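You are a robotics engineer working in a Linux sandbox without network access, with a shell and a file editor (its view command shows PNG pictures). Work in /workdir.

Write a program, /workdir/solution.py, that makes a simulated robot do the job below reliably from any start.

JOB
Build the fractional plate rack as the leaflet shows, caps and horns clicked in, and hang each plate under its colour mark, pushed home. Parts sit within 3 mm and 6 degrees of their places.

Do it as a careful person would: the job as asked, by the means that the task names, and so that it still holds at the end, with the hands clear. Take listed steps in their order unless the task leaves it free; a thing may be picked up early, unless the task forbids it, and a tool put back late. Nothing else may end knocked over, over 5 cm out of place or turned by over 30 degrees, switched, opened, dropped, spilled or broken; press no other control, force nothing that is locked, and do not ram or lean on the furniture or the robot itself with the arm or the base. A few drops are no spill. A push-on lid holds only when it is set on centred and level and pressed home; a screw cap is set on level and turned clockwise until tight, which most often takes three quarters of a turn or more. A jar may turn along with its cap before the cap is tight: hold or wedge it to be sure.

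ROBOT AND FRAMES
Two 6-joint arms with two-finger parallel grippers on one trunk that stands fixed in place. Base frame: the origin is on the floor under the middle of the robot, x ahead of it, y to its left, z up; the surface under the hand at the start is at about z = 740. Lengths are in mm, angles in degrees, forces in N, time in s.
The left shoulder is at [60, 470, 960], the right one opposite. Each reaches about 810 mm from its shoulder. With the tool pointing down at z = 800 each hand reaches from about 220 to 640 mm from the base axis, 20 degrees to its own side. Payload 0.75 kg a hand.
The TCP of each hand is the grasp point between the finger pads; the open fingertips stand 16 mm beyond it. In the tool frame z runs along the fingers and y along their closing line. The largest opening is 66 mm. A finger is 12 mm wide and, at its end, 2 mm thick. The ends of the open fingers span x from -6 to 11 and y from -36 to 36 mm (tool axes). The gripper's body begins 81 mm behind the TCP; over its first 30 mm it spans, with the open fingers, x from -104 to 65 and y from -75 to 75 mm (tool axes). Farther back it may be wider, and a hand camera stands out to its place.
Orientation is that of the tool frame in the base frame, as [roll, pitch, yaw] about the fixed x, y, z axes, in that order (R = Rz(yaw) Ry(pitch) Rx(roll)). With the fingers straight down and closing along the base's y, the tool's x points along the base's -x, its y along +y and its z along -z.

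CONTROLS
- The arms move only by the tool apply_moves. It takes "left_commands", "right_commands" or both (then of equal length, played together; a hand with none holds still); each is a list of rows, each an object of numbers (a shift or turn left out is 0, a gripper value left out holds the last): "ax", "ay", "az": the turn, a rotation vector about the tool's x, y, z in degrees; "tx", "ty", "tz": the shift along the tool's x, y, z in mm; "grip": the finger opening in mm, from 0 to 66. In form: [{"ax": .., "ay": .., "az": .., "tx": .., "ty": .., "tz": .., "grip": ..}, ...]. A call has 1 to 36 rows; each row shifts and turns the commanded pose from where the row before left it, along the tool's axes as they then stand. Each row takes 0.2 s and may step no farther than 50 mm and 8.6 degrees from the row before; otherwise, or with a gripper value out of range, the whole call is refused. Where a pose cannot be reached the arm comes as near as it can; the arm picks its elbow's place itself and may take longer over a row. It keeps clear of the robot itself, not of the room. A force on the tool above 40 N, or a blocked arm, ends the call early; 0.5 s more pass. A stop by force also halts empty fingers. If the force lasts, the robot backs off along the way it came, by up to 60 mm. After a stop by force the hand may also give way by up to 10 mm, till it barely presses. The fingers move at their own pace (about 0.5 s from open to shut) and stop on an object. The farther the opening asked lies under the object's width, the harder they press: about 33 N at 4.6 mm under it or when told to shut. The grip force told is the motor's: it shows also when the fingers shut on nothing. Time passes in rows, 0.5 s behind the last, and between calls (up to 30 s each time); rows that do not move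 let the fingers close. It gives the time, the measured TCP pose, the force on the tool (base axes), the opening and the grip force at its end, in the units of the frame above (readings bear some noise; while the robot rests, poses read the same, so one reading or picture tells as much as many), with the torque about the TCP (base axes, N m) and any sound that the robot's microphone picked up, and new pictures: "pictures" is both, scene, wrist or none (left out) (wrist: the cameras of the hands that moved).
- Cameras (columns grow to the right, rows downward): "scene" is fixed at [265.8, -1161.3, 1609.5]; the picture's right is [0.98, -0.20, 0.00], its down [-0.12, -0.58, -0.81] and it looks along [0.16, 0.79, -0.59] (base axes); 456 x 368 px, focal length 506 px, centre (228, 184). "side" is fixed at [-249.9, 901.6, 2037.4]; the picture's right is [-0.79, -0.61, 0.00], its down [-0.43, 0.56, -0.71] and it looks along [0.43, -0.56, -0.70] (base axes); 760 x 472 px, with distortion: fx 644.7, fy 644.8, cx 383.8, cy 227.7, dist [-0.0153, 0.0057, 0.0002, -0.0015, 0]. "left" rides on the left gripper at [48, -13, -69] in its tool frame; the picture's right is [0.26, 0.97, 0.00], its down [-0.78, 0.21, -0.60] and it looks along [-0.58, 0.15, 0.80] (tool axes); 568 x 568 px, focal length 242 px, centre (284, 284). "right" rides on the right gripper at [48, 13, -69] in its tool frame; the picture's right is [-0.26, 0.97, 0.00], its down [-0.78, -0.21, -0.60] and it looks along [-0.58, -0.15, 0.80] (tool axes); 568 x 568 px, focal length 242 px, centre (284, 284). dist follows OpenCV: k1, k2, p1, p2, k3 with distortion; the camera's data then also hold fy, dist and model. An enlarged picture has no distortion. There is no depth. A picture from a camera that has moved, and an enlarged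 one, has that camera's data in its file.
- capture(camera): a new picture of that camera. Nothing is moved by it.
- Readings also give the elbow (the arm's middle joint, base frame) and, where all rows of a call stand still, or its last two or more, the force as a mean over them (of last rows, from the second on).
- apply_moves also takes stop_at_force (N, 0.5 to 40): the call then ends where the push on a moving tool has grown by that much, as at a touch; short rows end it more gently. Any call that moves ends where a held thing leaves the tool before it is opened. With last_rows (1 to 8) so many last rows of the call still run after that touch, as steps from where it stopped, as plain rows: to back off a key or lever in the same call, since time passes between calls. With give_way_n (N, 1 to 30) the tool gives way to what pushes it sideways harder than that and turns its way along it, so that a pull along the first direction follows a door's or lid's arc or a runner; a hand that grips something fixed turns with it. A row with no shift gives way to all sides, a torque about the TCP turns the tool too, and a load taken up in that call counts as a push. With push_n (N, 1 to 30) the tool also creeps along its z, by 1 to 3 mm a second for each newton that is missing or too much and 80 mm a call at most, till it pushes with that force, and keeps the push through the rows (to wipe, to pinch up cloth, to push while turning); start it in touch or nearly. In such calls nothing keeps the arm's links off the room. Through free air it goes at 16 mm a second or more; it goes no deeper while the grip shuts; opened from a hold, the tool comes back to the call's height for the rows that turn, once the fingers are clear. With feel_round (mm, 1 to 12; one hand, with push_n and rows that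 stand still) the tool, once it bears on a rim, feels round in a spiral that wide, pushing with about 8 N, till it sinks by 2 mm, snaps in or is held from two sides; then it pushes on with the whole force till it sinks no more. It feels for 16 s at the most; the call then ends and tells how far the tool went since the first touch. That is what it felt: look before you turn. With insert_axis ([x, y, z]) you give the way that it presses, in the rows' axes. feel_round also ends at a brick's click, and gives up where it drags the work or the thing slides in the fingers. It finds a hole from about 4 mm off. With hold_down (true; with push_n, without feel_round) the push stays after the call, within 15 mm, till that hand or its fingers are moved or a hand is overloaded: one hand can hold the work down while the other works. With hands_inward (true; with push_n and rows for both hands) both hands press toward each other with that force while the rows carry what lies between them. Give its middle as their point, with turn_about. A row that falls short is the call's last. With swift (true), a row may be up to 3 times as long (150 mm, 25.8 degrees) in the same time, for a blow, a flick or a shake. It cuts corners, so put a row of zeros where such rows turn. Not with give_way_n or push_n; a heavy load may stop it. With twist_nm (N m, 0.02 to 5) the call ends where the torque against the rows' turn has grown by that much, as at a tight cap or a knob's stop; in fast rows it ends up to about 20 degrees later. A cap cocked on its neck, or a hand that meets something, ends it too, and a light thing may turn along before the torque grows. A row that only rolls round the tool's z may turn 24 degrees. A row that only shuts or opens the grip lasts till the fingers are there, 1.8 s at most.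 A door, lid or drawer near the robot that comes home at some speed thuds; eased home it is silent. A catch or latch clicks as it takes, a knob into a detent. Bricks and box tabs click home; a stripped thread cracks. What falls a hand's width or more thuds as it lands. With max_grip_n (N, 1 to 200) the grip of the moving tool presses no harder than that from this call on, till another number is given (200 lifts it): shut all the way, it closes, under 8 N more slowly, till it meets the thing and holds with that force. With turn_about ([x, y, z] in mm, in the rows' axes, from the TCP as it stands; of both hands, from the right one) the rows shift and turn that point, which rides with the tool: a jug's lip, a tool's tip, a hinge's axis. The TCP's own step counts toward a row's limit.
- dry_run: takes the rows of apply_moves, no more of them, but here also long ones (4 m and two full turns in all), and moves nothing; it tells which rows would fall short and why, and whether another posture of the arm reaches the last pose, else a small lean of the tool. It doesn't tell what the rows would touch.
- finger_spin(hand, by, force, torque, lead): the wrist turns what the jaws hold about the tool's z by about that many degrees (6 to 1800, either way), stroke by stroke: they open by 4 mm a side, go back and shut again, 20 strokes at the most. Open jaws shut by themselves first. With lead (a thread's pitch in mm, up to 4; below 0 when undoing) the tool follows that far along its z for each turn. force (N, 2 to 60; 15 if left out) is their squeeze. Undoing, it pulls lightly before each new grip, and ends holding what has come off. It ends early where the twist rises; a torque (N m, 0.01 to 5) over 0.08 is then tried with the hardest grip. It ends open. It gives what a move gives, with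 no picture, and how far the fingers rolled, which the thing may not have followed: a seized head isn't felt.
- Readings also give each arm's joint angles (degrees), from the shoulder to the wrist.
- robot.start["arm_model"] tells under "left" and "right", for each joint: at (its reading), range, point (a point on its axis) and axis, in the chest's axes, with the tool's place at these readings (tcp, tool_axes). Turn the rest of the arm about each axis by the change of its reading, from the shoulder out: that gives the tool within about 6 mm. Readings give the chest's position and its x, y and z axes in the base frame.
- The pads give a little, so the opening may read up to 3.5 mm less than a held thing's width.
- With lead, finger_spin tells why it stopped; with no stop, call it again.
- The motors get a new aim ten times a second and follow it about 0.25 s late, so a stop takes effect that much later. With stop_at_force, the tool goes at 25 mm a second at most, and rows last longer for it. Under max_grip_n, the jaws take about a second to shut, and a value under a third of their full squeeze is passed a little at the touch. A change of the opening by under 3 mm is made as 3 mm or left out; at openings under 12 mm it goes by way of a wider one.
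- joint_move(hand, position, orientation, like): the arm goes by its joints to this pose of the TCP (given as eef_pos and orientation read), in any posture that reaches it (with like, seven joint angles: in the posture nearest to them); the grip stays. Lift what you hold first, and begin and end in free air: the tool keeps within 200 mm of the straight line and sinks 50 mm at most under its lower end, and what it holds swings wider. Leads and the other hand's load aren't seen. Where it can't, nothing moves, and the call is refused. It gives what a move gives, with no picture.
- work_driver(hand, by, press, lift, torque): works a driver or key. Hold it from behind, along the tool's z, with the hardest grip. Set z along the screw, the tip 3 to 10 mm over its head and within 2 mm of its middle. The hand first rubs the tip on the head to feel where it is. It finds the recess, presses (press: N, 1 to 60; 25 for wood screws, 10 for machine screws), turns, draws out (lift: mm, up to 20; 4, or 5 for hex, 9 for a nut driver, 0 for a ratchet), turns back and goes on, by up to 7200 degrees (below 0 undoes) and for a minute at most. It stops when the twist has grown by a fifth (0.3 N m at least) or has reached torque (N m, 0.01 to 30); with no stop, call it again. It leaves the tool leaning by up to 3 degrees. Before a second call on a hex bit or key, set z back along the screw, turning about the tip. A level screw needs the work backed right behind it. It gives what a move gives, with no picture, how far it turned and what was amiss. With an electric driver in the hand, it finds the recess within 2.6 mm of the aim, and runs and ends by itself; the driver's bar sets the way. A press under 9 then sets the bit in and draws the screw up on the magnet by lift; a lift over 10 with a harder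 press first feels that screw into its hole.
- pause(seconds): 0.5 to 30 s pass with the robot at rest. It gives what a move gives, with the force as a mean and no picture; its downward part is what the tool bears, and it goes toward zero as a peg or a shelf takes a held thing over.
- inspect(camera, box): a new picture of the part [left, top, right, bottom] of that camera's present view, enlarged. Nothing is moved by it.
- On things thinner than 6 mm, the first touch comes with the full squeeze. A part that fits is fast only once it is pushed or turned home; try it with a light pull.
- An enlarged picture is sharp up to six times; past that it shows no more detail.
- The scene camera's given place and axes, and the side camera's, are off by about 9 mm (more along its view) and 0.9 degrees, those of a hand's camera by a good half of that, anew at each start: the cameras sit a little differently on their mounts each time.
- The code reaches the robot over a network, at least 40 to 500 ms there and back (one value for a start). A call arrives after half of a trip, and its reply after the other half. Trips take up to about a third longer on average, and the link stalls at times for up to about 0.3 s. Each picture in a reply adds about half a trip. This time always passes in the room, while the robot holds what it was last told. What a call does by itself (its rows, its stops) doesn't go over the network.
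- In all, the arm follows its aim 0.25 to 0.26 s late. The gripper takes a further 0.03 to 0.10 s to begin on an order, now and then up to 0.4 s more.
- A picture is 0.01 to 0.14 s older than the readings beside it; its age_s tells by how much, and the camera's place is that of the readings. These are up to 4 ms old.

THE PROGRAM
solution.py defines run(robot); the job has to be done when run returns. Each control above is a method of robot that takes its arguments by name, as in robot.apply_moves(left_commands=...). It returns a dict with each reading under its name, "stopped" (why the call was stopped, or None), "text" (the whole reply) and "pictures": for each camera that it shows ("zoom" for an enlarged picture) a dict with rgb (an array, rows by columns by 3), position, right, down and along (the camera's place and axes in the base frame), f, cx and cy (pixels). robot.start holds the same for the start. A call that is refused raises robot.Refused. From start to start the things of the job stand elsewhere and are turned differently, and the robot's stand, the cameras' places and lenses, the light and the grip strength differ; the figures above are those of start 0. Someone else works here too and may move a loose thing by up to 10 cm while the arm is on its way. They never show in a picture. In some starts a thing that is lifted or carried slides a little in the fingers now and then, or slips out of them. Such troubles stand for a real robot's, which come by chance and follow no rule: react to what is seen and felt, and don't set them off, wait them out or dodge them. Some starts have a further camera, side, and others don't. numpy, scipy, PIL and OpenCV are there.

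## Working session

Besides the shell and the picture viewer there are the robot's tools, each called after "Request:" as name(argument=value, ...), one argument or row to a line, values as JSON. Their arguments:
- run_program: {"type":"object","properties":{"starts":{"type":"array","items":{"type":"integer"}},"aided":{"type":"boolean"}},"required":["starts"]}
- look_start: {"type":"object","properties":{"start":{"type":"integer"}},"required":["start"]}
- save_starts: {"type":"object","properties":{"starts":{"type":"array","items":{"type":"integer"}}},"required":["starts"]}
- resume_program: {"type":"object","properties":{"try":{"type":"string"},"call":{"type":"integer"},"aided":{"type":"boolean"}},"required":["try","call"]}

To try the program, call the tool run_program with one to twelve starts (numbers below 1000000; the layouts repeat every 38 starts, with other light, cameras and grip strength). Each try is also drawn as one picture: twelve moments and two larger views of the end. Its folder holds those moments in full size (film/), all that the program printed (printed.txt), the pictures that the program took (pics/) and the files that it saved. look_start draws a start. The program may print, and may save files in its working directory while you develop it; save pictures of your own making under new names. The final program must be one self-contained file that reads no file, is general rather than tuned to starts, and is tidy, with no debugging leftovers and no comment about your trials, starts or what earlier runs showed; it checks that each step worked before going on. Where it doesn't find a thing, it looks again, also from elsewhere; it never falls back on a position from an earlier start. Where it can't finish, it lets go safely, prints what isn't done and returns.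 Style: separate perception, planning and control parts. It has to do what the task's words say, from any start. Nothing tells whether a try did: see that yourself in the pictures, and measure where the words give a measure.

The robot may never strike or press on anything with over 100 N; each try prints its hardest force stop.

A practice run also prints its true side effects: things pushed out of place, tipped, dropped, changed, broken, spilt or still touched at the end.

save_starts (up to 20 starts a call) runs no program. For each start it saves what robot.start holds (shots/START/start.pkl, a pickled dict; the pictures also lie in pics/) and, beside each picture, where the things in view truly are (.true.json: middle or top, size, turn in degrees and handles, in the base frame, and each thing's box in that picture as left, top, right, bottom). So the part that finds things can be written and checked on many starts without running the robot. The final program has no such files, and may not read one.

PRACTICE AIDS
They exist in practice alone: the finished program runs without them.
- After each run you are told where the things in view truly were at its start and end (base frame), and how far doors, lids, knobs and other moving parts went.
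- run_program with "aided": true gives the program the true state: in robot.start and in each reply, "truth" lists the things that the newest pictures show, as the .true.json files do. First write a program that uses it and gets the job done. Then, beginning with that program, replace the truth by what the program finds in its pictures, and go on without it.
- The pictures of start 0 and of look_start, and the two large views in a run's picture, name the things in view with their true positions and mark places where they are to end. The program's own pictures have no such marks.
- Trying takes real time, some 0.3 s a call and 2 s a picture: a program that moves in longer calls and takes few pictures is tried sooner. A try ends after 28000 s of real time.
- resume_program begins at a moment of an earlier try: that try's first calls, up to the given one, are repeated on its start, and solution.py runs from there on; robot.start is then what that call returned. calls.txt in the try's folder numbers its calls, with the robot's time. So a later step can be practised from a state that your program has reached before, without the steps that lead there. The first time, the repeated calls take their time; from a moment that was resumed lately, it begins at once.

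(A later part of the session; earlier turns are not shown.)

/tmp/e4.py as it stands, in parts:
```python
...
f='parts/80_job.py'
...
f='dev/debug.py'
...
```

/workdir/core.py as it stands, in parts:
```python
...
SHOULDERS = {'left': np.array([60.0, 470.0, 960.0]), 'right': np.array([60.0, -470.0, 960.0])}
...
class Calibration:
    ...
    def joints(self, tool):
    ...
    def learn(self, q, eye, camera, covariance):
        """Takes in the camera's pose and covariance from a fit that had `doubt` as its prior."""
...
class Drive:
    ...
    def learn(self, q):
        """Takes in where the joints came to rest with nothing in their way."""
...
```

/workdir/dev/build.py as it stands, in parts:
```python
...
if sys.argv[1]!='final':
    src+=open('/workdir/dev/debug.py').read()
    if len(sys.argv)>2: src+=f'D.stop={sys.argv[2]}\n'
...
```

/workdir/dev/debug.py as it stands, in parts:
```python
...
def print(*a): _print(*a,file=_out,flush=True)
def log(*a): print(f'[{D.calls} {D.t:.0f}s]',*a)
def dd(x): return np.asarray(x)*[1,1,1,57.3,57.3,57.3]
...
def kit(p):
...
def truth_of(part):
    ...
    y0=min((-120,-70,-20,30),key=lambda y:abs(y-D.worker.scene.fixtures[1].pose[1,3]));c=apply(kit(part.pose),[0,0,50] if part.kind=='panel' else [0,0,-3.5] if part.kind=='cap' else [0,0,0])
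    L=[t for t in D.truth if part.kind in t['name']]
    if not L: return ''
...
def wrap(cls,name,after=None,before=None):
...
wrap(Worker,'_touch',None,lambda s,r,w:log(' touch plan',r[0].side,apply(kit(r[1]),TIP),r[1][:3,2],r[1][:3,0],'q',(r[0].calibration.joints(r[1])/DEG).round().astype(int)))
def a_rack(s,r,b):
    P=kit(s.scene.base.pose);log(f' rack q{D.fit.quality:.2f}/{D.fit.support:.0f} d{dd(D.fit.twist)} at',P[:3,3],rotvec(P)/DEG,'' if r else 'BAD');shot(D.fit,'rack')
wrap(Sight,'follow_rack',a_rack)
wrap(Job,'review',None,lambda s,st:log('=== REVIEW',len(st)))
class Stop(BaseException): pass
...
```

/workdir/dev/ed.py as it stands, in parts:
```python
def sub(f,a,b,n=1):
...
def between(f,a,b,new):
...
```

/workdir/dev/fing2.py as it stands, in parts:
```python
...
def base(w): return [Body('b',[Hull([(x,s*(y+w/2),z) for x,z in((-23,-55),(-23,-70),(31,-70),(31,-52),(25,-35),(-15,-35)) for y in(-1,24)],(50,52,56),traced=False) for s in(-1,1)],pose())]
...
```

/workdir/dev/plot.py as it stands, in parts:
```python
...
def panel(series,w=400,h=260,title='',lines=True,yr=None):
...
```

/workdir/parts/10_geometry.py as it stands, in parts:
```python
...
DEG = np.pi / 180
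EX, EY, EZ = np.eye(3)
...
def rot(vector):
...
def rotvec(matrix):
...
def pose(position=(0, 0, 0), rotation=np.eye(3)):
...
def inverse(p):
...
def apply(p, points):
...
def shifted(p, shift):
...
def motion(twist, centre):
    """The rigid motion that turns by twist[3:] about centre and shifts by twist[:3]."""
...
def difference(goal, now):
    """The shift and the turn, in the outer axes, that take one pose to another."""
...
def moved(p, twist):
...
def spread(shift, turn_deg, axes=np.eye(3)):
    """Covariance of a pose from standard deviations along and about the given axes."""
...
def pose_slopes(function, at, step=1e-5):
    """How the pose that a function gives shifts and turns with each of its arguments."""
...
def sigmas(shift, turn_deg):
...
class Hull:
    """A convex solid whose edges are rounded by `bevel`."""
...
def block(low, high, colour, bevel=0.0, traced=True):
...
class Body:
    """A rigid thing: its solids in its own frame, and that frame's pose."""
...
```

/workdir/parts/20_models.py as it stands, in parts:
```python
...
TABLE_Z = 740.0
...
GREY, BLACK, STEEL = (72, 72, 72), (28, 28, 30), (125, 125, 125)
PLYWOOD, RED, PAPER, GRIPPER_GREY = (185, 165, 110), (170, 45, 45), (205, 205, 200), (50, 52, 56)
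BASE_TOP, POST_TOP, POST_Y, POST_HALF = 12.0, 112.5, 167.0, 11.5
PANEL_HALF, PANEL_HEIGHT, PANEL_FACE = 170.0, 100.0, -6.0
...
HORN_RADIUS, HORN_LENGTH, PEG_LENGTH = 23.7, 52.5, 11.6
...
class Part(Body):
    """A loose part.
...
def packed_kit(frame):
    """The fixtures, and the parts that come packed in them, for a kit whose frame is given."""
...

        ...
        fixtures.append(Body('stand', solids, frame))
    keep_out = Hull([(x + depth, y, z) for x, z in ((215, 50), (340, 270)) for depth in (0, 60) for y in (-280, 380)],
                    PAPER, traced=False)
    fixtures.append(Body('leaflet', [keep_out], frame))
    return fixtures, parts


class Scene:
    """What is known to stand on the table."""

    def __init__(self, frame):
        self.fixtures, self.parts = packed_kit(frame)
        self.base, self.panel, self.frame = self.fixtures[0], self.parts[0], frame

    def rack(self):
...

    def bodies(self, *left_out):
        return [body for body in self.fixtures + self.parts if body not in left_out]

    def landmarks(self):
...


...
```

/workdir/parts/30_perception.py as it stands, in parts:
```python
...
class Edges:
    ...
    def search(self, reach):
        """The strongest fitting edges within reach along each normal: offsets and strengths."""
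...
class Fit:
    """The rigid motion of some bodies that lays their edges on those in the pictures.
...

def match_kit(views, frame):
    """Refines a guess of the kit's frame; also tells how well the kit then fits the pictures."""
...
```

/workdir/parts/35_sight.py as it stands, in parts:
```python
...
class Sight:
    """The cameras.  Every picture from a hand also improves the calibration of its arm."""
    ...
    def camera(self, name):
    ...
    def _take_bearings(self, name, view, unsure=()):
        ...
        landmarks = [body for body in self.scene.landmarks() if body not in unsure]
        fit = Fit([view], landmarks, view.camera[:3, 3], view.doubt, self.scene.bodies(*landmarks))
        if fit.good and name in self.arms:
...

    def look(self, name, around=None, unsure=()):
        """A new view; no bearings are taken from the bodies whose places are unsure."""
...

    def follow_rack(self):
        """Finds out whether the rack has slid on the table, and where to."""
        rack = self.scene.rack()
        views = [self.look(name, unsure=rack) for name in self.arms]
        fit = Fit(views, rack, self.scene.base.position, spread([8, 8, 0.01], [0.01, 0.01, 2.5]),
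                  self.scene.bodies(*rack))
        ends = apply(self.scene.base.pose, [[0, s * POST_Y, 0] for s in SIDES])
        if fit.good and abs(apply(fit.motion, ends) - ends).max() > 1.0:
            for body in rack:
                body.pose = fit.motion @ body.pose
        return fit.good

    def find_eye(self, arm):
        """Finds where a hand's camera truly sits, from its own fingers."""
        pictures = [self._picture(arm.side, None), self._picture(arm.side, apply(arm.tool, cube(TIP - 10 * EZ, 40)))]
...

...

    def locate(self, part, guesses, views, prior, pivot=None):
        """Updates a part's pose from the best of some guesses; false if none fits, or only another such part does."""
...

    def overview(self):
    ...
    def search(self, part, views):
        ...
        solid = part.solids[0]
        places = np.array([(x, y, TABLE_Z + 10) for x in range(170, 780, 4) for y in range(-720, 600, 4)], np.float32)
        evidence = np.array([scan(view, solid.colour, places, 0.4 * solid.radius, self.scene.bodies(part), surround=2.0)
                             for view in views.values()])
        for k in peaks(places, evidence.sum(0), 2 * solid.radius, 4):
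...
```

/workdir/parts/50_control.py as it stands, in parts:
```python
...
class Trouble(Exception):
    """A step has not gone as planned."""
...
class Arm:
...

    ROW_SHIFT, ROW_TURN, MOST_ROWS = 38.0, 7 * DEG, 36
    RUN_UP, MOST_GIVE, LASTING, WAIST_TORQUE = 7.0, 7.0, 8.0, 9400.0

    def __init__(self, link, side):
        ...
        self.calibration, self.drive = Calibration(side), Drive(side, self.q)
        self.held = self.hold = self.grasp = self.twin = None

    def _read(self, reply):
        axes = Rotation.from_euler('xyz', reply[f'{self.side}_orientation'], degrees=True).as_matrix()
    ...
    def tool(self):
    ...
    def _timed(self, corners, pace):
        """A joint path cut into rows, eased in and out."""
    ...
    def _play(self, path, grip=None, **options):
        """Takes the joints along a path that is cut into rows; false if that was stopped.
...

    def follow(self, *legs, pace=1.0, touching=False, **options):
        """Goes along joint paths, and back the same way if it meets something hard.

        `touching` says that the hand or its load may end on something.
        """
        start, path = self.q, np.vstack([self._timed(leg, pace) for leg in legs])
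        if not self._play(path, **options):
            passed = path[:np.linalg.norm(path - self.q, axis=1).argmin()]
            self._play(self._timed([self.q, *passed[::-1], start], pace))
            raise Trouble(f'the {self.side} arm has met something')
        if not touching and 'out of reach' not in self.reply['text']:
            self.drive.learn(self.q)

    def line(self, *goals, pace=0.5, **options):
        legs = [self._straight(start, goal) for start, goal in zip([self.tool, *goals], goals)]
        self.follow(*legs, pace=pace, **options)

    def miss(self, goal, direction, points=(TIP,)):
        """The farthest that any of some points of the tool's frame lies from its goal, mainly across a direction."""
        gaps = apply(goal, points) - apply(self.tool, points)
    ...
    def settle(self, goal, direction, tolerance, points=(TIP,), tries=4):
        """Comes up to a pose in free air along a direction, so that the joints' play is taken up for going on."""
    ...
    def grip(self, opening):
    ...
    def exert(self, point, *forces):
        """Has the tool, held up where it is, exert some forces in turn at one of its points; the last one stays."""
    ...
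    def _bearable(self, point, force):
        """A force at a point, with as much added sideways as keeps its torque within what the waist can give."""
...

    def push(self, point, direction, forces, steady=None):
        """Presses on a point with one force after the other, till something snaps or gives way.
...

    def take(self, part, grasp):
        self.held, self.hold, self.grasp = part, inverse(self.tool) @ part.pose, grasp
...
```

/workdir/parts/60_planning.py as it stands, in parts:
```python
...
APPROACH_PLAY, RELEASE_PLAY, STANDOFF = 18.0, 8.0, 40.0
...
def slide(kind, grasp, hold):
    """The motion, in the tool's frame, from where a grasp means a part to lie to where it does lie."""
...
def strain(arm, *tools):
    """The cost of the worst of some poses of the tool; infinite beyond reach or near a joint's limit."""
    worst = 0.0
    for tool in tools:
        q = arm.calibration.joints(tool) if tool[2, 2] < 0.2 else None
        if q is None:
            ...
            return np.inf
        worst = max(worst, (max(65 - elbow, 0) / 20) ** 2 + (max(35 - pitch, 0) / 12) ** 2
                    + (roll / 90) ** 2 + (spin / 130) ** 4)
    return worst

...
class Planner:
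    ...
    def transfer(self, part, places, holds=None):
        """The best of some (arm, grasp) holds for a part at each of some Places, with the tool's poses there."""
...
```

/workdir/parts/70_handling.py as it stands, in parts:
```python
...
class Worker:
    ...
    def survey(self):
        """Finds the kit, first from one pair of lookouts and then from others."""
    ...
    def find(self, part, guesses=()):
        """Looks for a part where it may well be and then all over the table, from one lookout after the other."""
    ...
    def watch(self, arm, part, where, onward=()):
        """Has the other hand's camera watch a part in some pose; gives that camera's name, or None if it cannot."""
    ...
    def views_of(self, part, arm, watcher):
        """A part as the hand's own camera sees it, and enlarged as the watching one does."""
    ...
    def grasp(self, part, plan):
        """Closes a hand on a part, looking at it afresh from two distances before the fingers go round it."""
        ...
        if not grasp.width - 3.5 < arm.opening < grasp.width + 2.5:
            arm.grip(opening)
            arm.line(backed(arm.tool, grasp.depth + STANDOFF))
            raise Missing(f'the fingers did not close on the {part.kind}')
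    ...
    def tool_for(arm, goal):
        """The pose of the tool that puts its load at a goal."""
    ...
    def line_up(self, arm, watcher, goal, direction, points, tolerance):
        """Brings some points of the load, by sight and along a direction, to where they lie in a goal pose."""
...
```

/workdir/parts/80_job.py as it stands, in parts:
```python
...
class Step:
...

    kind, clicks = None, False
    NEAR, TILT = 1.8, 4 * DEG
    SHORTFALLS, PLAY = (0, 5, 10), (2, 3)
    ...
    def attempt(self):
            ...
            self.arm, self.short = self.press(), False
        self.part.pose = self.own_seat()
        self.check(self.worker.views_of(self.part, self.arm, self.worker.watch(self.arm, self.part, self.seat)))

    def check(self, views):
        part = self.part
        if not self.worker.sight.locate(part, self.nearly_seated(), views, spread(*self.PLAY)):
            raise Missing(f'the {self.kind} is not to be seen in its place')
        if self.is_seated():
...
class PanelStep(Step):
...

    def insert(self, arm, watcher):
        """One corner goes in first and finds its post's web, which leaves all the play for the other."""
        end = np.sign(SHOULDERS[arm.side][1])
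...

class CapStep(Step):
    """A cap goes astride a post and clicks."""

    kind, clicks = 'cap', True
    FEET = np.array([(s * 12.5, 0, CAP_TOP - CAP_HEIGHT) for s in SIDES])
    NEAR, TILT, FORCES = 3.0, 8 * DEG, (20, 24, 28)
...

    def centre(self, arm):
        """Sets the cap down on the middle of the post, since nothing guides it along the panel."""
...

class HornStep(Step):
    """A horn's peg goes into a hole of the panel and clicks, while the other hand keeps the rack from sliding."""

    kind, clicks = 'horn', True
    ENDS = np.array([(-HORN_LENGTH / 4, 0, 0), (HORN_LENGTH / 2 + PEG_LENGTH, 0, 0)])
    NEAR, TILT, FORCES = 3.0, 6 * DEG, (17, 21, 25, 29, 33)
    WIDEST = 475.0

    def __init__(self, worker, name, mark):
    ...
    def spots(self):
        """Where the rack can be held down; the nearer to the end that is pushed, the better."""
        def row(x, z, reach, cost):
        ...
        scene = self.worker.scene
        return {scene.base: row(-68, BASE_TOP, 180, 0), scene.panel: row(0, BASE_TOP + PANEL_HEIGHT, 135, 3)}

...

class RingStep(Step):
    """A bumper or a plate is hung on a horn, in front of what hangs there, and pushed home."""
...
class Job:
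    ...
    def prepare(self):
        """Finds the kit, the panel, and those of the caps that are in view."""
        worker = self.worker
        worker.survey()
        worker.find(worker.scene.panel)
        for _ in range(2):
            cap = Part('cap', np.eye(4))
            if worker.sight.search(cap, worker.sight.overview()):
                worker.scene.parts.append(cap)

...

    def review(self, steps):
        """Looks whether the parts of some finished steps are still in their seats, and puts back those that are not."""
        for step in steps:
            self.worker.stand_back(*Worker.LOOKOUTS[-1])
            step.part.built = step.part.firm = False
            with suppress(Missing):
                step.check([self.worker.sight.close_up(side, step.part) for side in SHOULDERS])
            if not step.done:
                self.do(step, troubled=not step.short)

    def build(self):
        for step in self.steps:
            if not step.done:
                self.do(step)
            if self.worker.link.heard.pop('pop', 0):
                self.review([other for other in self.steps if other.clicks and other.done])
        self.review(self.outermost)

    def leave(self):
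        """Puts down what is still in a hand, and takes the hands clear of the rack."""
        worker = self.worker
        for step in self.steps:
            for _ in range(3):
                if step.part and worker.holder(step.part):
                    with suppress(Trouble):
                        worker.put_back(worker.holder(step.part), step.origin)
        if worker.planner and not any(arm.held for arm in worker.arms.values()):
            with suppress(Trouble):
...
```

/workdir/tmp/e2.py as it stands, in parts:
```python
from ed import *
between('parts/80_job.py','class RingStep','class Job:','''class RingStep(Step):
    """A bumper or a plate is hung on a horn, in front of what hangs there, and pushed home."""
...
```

```bash
cd /workdir && rm -rf parts_v3 && cp -r parts parts_v3 && cat > tmp/e1.py <<'E'
from ed import *
M='parts/20_models.py'
between(M,"    keep_out = Hull(","    return fixtures, parts","")
sub(M,'''class Scene:
    """What is known to stand on the table."""

    def __init__(self, frame):
        self.fixtures, self.parts = packed_kit(frame)
        self.base, self.panel, self.frame = self.fixtures[0], self.parts[0], frame
''','''def leaflet_solids():
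    """The board leans back on its easel; the origin is on the table under the middle of its lower edge."""
    return [Hull([(x + depth, y, z) for x, z in ((0, 7), (150, 263.5)) for depth in (0, 2) for y in (-210, 210)], PAPER),
            Hull([(x, y, z) for x, z in ((4, 0), (170, 0), (120, 200)) for y in (-195, 195)], PAPER, traced=False)]


class Scene:
    """What is known to stand on the table.  Beyond the plates' stands other people's things may stand."""

    NEAR_SIDE = 460.0

    def __init__(self, frame):
        self.fixtures, self.parts = packed_kit(frame)
        self.base, self.panel, self.frame = self.fixtures[0], self.parts[0], frame
        self.bystanders = []
        self.keep_out = Body('keep out', [block([-250, self.NEAR_SIDE, 0], [350, 1200, 180], GREY)], frame)
''')
sub(M,'''        return [body for body in self.fixtures + self.parts if body not in left_out]
''','''        return [body for body in self.fixtures + self.parts + self.bystanders if body not in left_out]

    def obstacles(self, *left_out):
        return self.bodies(*left_out) + [self.keep_out]
''')
sub(M,'NEAR_SIDE','LEFT_END',0)
P='parts/60_planning.py'
sub(P,'self.scene.bodies(','self.scene.obstacles(',0)
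sub(P,'''    """The cost of the worst of some poses of the tool; infinite beyond reach or near a joint's limit."""''',
'''    """The cost of the worst of some poses of the tool; infinite beyond reach or near a joint's limit.

    Poses like those in which the arm has had a mishap cost more.
    """''')
sub(P,'''        worst = max(worst, (max(65 - elbow, 0) / 20) ** 2 + (max(35 - pitch, 0) / 12) ** 2
                    + (roll / 90) ** 2 + (spin / 130) ** 4)
''','''        mishaps = sum(np.exp(-np.sum((difference(tool, other) / sigmas(50, 20)) ** 2)) for other in arm.mishaps)
        worst = max(worst, (max(65 - elbow, 0) / 20) ** 2 + (max(35 - pitch, 0) / 12) ** 2
                    + (roll / 90) ** 2 + (spin / 130) ** 4 + 4 * mishaps)
''')
C='parts/50_control.py'
sub(C,"    RUN_UP, MOST_GIVE, LASTING, WAIST_TORQUE = 7.0, 7.0, 8.0, 9400.0","    RUN_UP, MOST_LAG, MOST_GIVE, LASTING, WAIST_TORQUE = 7.0, 19.0, 7.0, 8.0, 9400.0")
sub(C,"        self.held = self.hold = self.grasp = self.twin = None\n","        self.held = self.hold = self.grasp = self.twin = None\n        self.mishaps = []\n")
between(C,"    def follow(self","    def line(",'''    def follow(self, *legs, pace=1.0, touching=False, **options):
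        """Goes along joint paths, and back the same way if it is stopped or held up.

        `touching` says that the hand or its load may end on something.
        """
        start, path = self.q, np.vstack([self._timed(leg, pace) for leg in legs])
        arrived = self._play(path, **options)
        if arrived and not touching:
            arrived = np.linalg.norm(difference(self.tool, self.calibration.tool(path[-1]))[:3]) < self.MOST_LAG
        if not arrived:
            self.mishaps += [] if touching else [self.tool]
            passed = path[:np.linalg.norm(path - self.q, axis=1).argmin()]
            self._play(self._timed([self.q, *passed[::-1], start], pace))
        if not touching and 'out of reach' not in self.reply['text']:
            self.drive.learn(self.q)
        if not arrived:
            raise Trouble(f'the {self.side} arm has met something')

''')
between(C,"    def push(self","    def take(",'''    def push(self, point, direction, forces, steady=None, downward=0.0):
        """Presses on a point with one force after the other, till something snaps or gives way.

        Each is eased within its call, since the robot gives up a command that stays far from its joints.
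        `steady` is called to take up the other hand's part in this again after a stop.
        """
        start, point, snaps = self.tool, apply(inverse(self.tool), point), self.link.heard['snap']
        for force in forces:
            if steady and self.reply['stopped']:
                steady()
            full = self._bearable(apply(start, point), force * direction - downward * EZ)
            self.exert(point, full, full, full, min(force, self.LASTING) * direction - downward * EZ)
            given = np.linalg.norm(apply(self.tool, point) - apply(start, point))
            if self.link.heard['snap'] > snaps or given > self.MOST_GIVE:
                break
        self.exert(point, np.zeros(3))

''')
sub('parts/70_handling.py','''            arm.grip(opening)
''','''            arm.mishaps.append(arm.tool)
            arm.grip(opening)
''')
V='parts/30_perception.py'
between(V,"def match_kit(",None,'''def slide_of(views, bodies, frame, unknown, others=()):
    """How some bodies lie shifted and turned on the table, about a frame's origin.

    Gives that twist, the standard deviations that it amounts to, and how well the bodies then fit the pictures.
    """
    level = np.eye(6)[:, [0, 1, 5]]
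    information, pull, fits = 1e-9 * np.eye(3), np.zeros(3), []
    for view in views:
        lever = pose_slopes(lambda twist: motion(twist, view.camera[:3, 3]) @ frame, np.zeros(6))
        doubt = lever @ view.doubt @ lever.T
        fits.append(Fit([view], bodies, frame[:3, 3], doubt + unknown, others))
        if fits[-1].good:
            weight = level.T @ np.linalg.inv(doubt + fits[-1].covariance)
            information, pull = information + weight @ level, pull + weight @ fits[-1].twist
    step = np.linalg.solve(information, pull)
    return level @ step, np.sqrt(step @ pull), sum(f.score for f in fits) / max(sum(f.support for f in fits), 300)


def match_kit(views, frame):
    """Refines a guess of the kit's frame; also tells how well the kit then fits the pictures."""
    for unknown in (spread([20, 20, 0], [0, 0, 4]), spread([8, 8, 0], [0, 0, 1.5])):
        fixtures, parts = packed_kit(frame)
        twist, _, quality = slide_of(views, fixtures + [part for part in parts if part.kind != 'panel'], frame, unknown)
        frame = moved(frame, twist)
    return frame, quality
''')
S='parts/35_sight.py'
between(S,"    def follow_rack(","    def find_eye(",'''    def follow_rack(self):
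        """Finds out whether the rack has slid on the table, and where to; false if it is not made out."""
        rack, frame = self.scene.rack(), self.scene.base.pose
        views = [self.look(name, unsure=rack) for name in self.arms]
        for shift, turn in ((5, 1.5), (25, 6)):
            twist, sureness, quality = slide_of(views, rack, frame, spread([shift, shift, 0], [0, 0, turn]),
                                                self.scene.bodies(*rack))
            if quality > 0.55:
                for body in rack * int(sureness > 3):
                    body.pose = motion(twist, frame[:3, 3]) @ body.pose
                return True
        return False

''')
sub(S,'''    def locate(self''','''    def find_leaflet(self, views):
        """Finds the leaflet behind the kit, so that the hands can keep clear of it."""
        leaflet = Body('leaflet', leaflet_solids(), self.scene.frame)
        guesses = [self.scene.frame @ pose([x, y, 0], rot(yaw * DEG * EZ))
                   for x, y, yaw in product((165, 215), range(-150, 151, 60), (-5, 7))]
        if self.locate(leaflet, guesses, list(views.values()), spread([20, 25, 0.5], [0.1, 0.1, 4])):
            self.scene.bystanders.append(leaflet)

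    def locate(self''')
sub(S,'''        places = np.array([(x, y, TABLE_Z + 10) for x in range(170, 780, 4) for y in range(-720, 600, 4)], np.float32)
''','''        places = np.array([(x, y, TABLE_Z + 10) for x in range(170, 780, 4) for y in range(-720, 600, 4)], np.float32)
        places = places[apply(inverse(self.scene.frame), places)[:, 1] < Scene.LEFT_END]
''')
J='parts/80_job.py'
sub(J,'''        self.part.pose = self.own_seat()
        self.check(self.worker.views_of(self.part, self.arm, self.worker.watch(self.arm, self.part, self.seat)))

    def check(self, views):
        part = self.part
        if not self.worker.sight.locate(part, self.nearly_seated(), views, spread(*self.PLAY)):
''','''        self.check()

    def check(self):
        worker, part = self.worker, self.part
        watcher = worker.watch(self.arm, part, self.seat)
        if self.shoves:
            worker.sight.follow_rack()
        part.pose = self.own_seat()
        if not worker.sight.locate(part, self.nearly_seated(), worker.views_of(part, self.arm, watcher),
                                   spread(*self.PLAY)):
''')
sub(J,"    kind, clicks = None, False\n","    kind, clicks, shoves = None, False, False\n")
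sub(J,'''class CapStep(Step):
    """A cap goes astride a post and clicks."""

    kind, clicks = 'cap', True
''','''class ClickStep(Step):
    """A part that clicks in.  It is pushed by the hand that holds it, since fingertips would dig into it."""

    clicks = True

    def push_again(self):
        """Takes hold of the part in its seat and pushes it, in case it has come loose there."""
        worker, part = self.worker, self.part
        plan = worker.planner.transfer(part, [self.place._replace(pose=part.pose, play=APPROACH_PLAY)])
        if plan.arm:
            worker.grasp(part, plan)
            try:
                self.push_home(plan.arm)
            finally:
                worker.let_go(plan.arm)


class CapStep(ClickStep):
    """A cap goes astride a post and clicks."""

    kind = 'cap'
''')
sub(J,'''    def centre(self, arm):''','''    def push_home(self, arm):
        arm.push(self.part.position, -EZ, self.FORCES)

    def centre(self, arm):''')
sub(J,"class HornStep(Step):","class HornStep(ClickStep):")
sub(J,"    kind, clicks = 'horn', True\n","    kind, shoves = 'horn', True\n")
sub(J,"    WIDEST = 475.0\n","    WIDEST, DOWNWARD = 475.0, 3.5\n    PECKS = ((1, 0), (3.5, 0), (1, 2.5), (1, -2.5), (-2, 0))\n")
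sub(J,'''        """Where the rack can be held down; the nearer to the end that is pushed, the better."""''','''        """Where the rack can be held down: best near the horn and on the panel, which might else lift a cap."""''')
sub(J,"row(-68, BASE_TOP, 180, 0), scene.panel: row(0, BASE_TOP + PANEL_HEIGHT, 135, 3)","row(-68, BASE_TOP, 180, 6), scene.panel: row(0, BASE_TOP + PANEL_HEIGHT, 135, 0)")
between(J,'''    def insert(self, arm, watcher):
        inward = self.direction(EX)''',"class RingStep",'''    def before_hole(self, arm, gap, aside, up):
        """The pose that has the peg's tip some way before the panel, toward the arm's side, and up."""
        return shifted(self.seat, self.direction([-PEG_LENGTH - gap, aside * np.sign(SHOULDERS[arm.side][1]), up]))

    def insert(self, arm, watcher):
        self.worker.line_up(arm, watcher, self.before_hole(arm, 4, *self.PECKS[0]), self.direction(EX), self.ENDS, 1.2)
        self.push_home(arm, self.feel_in)
        if not self.clicked:
            raise Trouble('the horn has not clicked in')

    def push_home(self, arm, lead_in=None):
        with self.worker.holding_down(arm, self.spots()) as steady:
            if lead_in:
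                lead_in(arm)
            arm.push(apply(self.part.pose, HORN_LENGTH / 2 * EX), self.direction(EX), self.FORCES, steady, self.DOWNWARD)

    def feel_in(self, arm):
        """Leads the peg into its hole; where it bears on the rim, tries again a little to each side.

        An arm that is held up gives way from its own side, so it is on that side that the rim guides the peg in.
        """
        inward, ends = self.direction(EX), apply(arm.hold, self.ENDS)
        for peck in self.PECKS:
            start = self.worker.tool_for(arm, self.before_hole(arm, 4, *peck))
            if arm.miss(start, inward, ends) > 1.5:
                arm.settle(start, inward, 1.2, ends)
            self.lead(arm, self.before_hole(arm, -3, *peck), self.seat)
            if self.offset()[0][0] > 4 - PEG_LENGTH:
                return
        raise Trouble('the horn has caught on its way in')


''')
sub(J,'''        """Finds the kit, the panel, and those of the caps that are in view."""
        worker = self.worker
        worker.survey()
        worker.find(worker.scene.panel)
        for _ in range(2):
            cap = Part('cap', np.eye(4))
            if worker.sight.search(cap, worker.sight.overview()):
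''','''        """Finds the kit, the panel, the leaflet, and those of the caps that are in view."""
        worker = self.worker
        worker.survey()
        worker.find(worker.scene.panel)
        views = worker.sight.overview()
        worker.sight.find_leaflet(views)
        for _ in range(2):
            cap = Part('cap', np.eye(4))
            if worker.sight.search(cap, views):
''')
between(J,"    def review(self","    def leave(",'''    def review(self, steps):
        """Looks whether the parts of some finished steps are still in their seats, and puts back those that are not."""
        for step in steps:
            step.part.built = step.part.firm = False
            step.arm = self.worker.arms['right' if step.seat[1, 3] > 0 else 'left']
            self.do(step)

    def refasten(self, near):
        """If a part has been heard to pop out, pushes one after the other, the likeliest first, till one clicks."""
        heard, steps = self.worker.link.heard, [step for step in self.steps if step.clicks and step.done]
        steps.sort(key=lambda step: (step.kind != 'cap', np.linalg.norm(step.seat[:3, 3] - near)))
        if heard['snap'] - heard['pop'] < len(steps):
            for step in steps:
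                if heard['snap'] - heard['pop'] < len(steps):
                    with suppress(Trouble):
                        step.push_again()
            self.review(steps)
        heard['pop'] = heard['snap'] - len(steps)

    def build(self):
        for step in self.steps:
            if not step.done:
                self.do(step)
                self.refasten(step.seat[:3, 3])
        self.review(self.outermost)

''')
D='dev/debug.py'
between(D,"def a_rack(","wrap(Job,'review'",'''_so=slide_of
def slide_of(*a,**k): D.slide=r=_so(*a,**k);return r
def a_rack(s,r,b):
    P=kit(s.scene.base.pose);log(f' rack q{D.slide[2]:.2f} sure {D.slide[1]:.1f} d{dd(D.slide[0])} at',P[:3,3],rotvec(P)/DEG,'' if r else 'BAD')
wrap(Sight,'follow_rack',a_rack)
wrap(ClickStep,'push_again',None,lambda s:log('=== PUSH AGAIN',s.name))
''')
sub(D,"    L=[t for t in D.truth if part.kind in t['name']]","    L=[t for t in D.truth if part.kind in t['name'] and part.kind!='leaflet']")
E
./py tmp/e1.py && ./py dev/build.py dev 19 && cat dev/y0.py && grep -n "def sigmas" -A3 parts/10_geometry.py && cat > tmp/n6.py <<'E'
import sys;sys.path[:0]=['dev','tmp']
from n4 import *
import time
out={}
class L: start={'pictures':{}}
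for s in range(38):
    sc,V=views(s);si=Sight(L,{});si.scene=sc;t=time.time()
    si.search(sc.panel,V);si.find_leaflet(V)
    if sc.bystanders:
        K=inverse(sc.frame)@sc.bystanders[0].pose;out[s]=(sc.bystanders[0].pose,sc.panel.pose);print(s,list(V),K[:3,3],(rotvec(K)/DEG).round(1),f'{time.time()-t:.0f}s',flush=True)
    else: print(s,'NONE',list(V))
pickle.dump(out,open('dev/leaflets.pkl','wb'))
E
./py tmp/n6.py
```

```text
Y0=[-120,-120,-20,-70,-120,-20,-20,-20,-20,-120,30,-20,-20,-20,30,-20,-120,-20,-20,-70,-70,-20,-20,-70,-20,-120,-20,-70,30,-20,30,-120,-70,-120,-20,-20,-20,-120]
89:def sigmas(shift, turn_deg):
90-    return np.r_[[shift] * 3, [turn_deg * DEG] * 3]
91-
92-
0 ['scene', 'right', 'left', 'side'] [221.29  13.37   0.59] [-0.  -0.   1.5] 7s
1 ['scene', 'right', 'side'] [227.43 113.07   0.57] [-0.   0.  -1.5] 6s
2 ['scene', 'right', 'left', 'side'] [ 186.99 -136.      0.11] [ 0.   0.  10.3] 7s
3 ['scene', 'right', 'left', 'side'] [176.94  83.4    0.73] [-0.   0.  -3.9] 7s
4 ['scene', 'right', 'left', 'side'] [214.31  13.62   0.65] [-0.1 -0.   3. ] 8s
5 ['scene', 'right', 'left', 'side'] [156.33 -26.92   0.81] [-0.   0.   0.8] 8s
6 ['scene', 'right', 'side'] [180.74  84.39   0.23] [ 0.   0.  -2.6] 6s
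7 ['scene', 'right', 'left', 'side'] [ 182.48 -105.22    0.69] [-0.  -0.   7.3] 8s
8 ['scene', 'right', 'left', 'side'] [171.91  42.     0.95] [ 0.1 -0.1  9. ] 8s
9 ['scene', 'right', 'left', 'side'] [215.93  -1.99   0.88] [ 0.1 -0.1  2.8] 7s
10 ['scene', 'right', 'left', 'side'] [192.81 -92.44   0.17] [-0.   0.  -7.3] 6s
11 ['scene', 'right', 'left', 'side'] [195.85  87.37   0.36] [ 0.  -0.  -9.7] 7s
12 ['scene', 'right', 'left', 'side'] [170.96  21.02   0.68] [ 0. -0.  7.] 8s
13 ['scene', 'right', 'left', 'side'] [173.81 -41.35   0.8 ] [-0.1 -0.  -7.3] 7s
14 ['scene', 'right', 'left', 'side'] [154.85  74.41   0.31] [-0.   0.   6.2] 8s
15 ['scene', 'right', 'side'] [150.41  73.15   0.6 ] [-0.  -0.   4.4] 6s
16 ['scene', 'right', 'left', 'side'] [217.46 -43.63   0.81] [-0.   0.   1.9] 8s
17 ['scene', 'right', 'left', 'side'] [207.52 109.74   0.66] [ 0.   0.  -1.2] 7s
18 ['scene', 'right', 'left', 'side'] [199.2  -87.29   0.83] [-0.  -0.  -5.4] 7s
19 ['scene', 'right', 'left', 'side'] [154.85  12.43   0.6 ] [ 0.   0.  -3.9] 7s
20 ['scene', 'right', 'side'] [160.88 -38.01   0.43] [-0.1  0.  -5.9] 6s
21 ['scene', 'right', 'left', 'side'] [ 176.23 -100.39    0.63] [-0.  -0.  -4.5] 7s
22 ['scene', 'left', 'side'] [203.67 -41.3    0.41] [-0.   0.1  4.3] 6s
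23 ['scene', 'right', 'left', 'side'] [211.4   19.41   0.44] [-0.  -0.  -0.8] 7s
24 ['scene', 'right', 'left', 'side'] [177.99 -31.22   0.66] [-0.1 -0.   6.7] 7s
25 ['scene', 'right', 'left', 'side'] [186.43 116.64   0.54] [ -0.    0.  -11.6] 8s
26 ['scene', 'right', 'left', 'side'] [ 186.9  -104.21    0.98] [-0.  -0.  11.3] 8s
27 ['scene', 'right', 'left', 'side'] [188.59 104.59   0.54] [ 0.  -0.   5.5] 7s
28 ['scene', 'right', 'left', 'side'] [190.35 -56.98   0.21] [  0.    0.  -11.6] 7s
29 ['scene', 'right', 'left', 'side'] [201.36 -40.39   0.51] [0.  0.  0.5] 8s
30 ['scene', 'right', 'left', 'side'] [209.93  80.22   0.7 ] [-0.  -0.   5.8] 8s
31 ['scene', 'right', 'side'] [187.01 -63.28   0.46] [-0.  -0.  12.1] 7s
32 ['scene', 'right', 'left', 'side'] [188.6   13.64   0.52] [-0.1 -0.  -4.4] 7s
33 ['scene', 'right', 'side'] [218.22  -7.17   0.48] [-0.   0.  -1.4] 6s
34 ['scene', 'right', 'left', 'side'] [188.13   6.17   0.26] [-0.   0.   8.2] 8s
35 ['scene', 'right', 'left', 'side'] [153.19  38.18   1.03] [ 0.  -0.   6.3] 8s
36 ['scene', 'right', 'left', 'side'] [186.62 -77.24   1.42] [ 0.  -0.1  6.4] 8s
37 ['scene', 'right', 'left', 'side'] [172.18  85.73   1.03] [-0.1 -0.   7.7] 8s
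```

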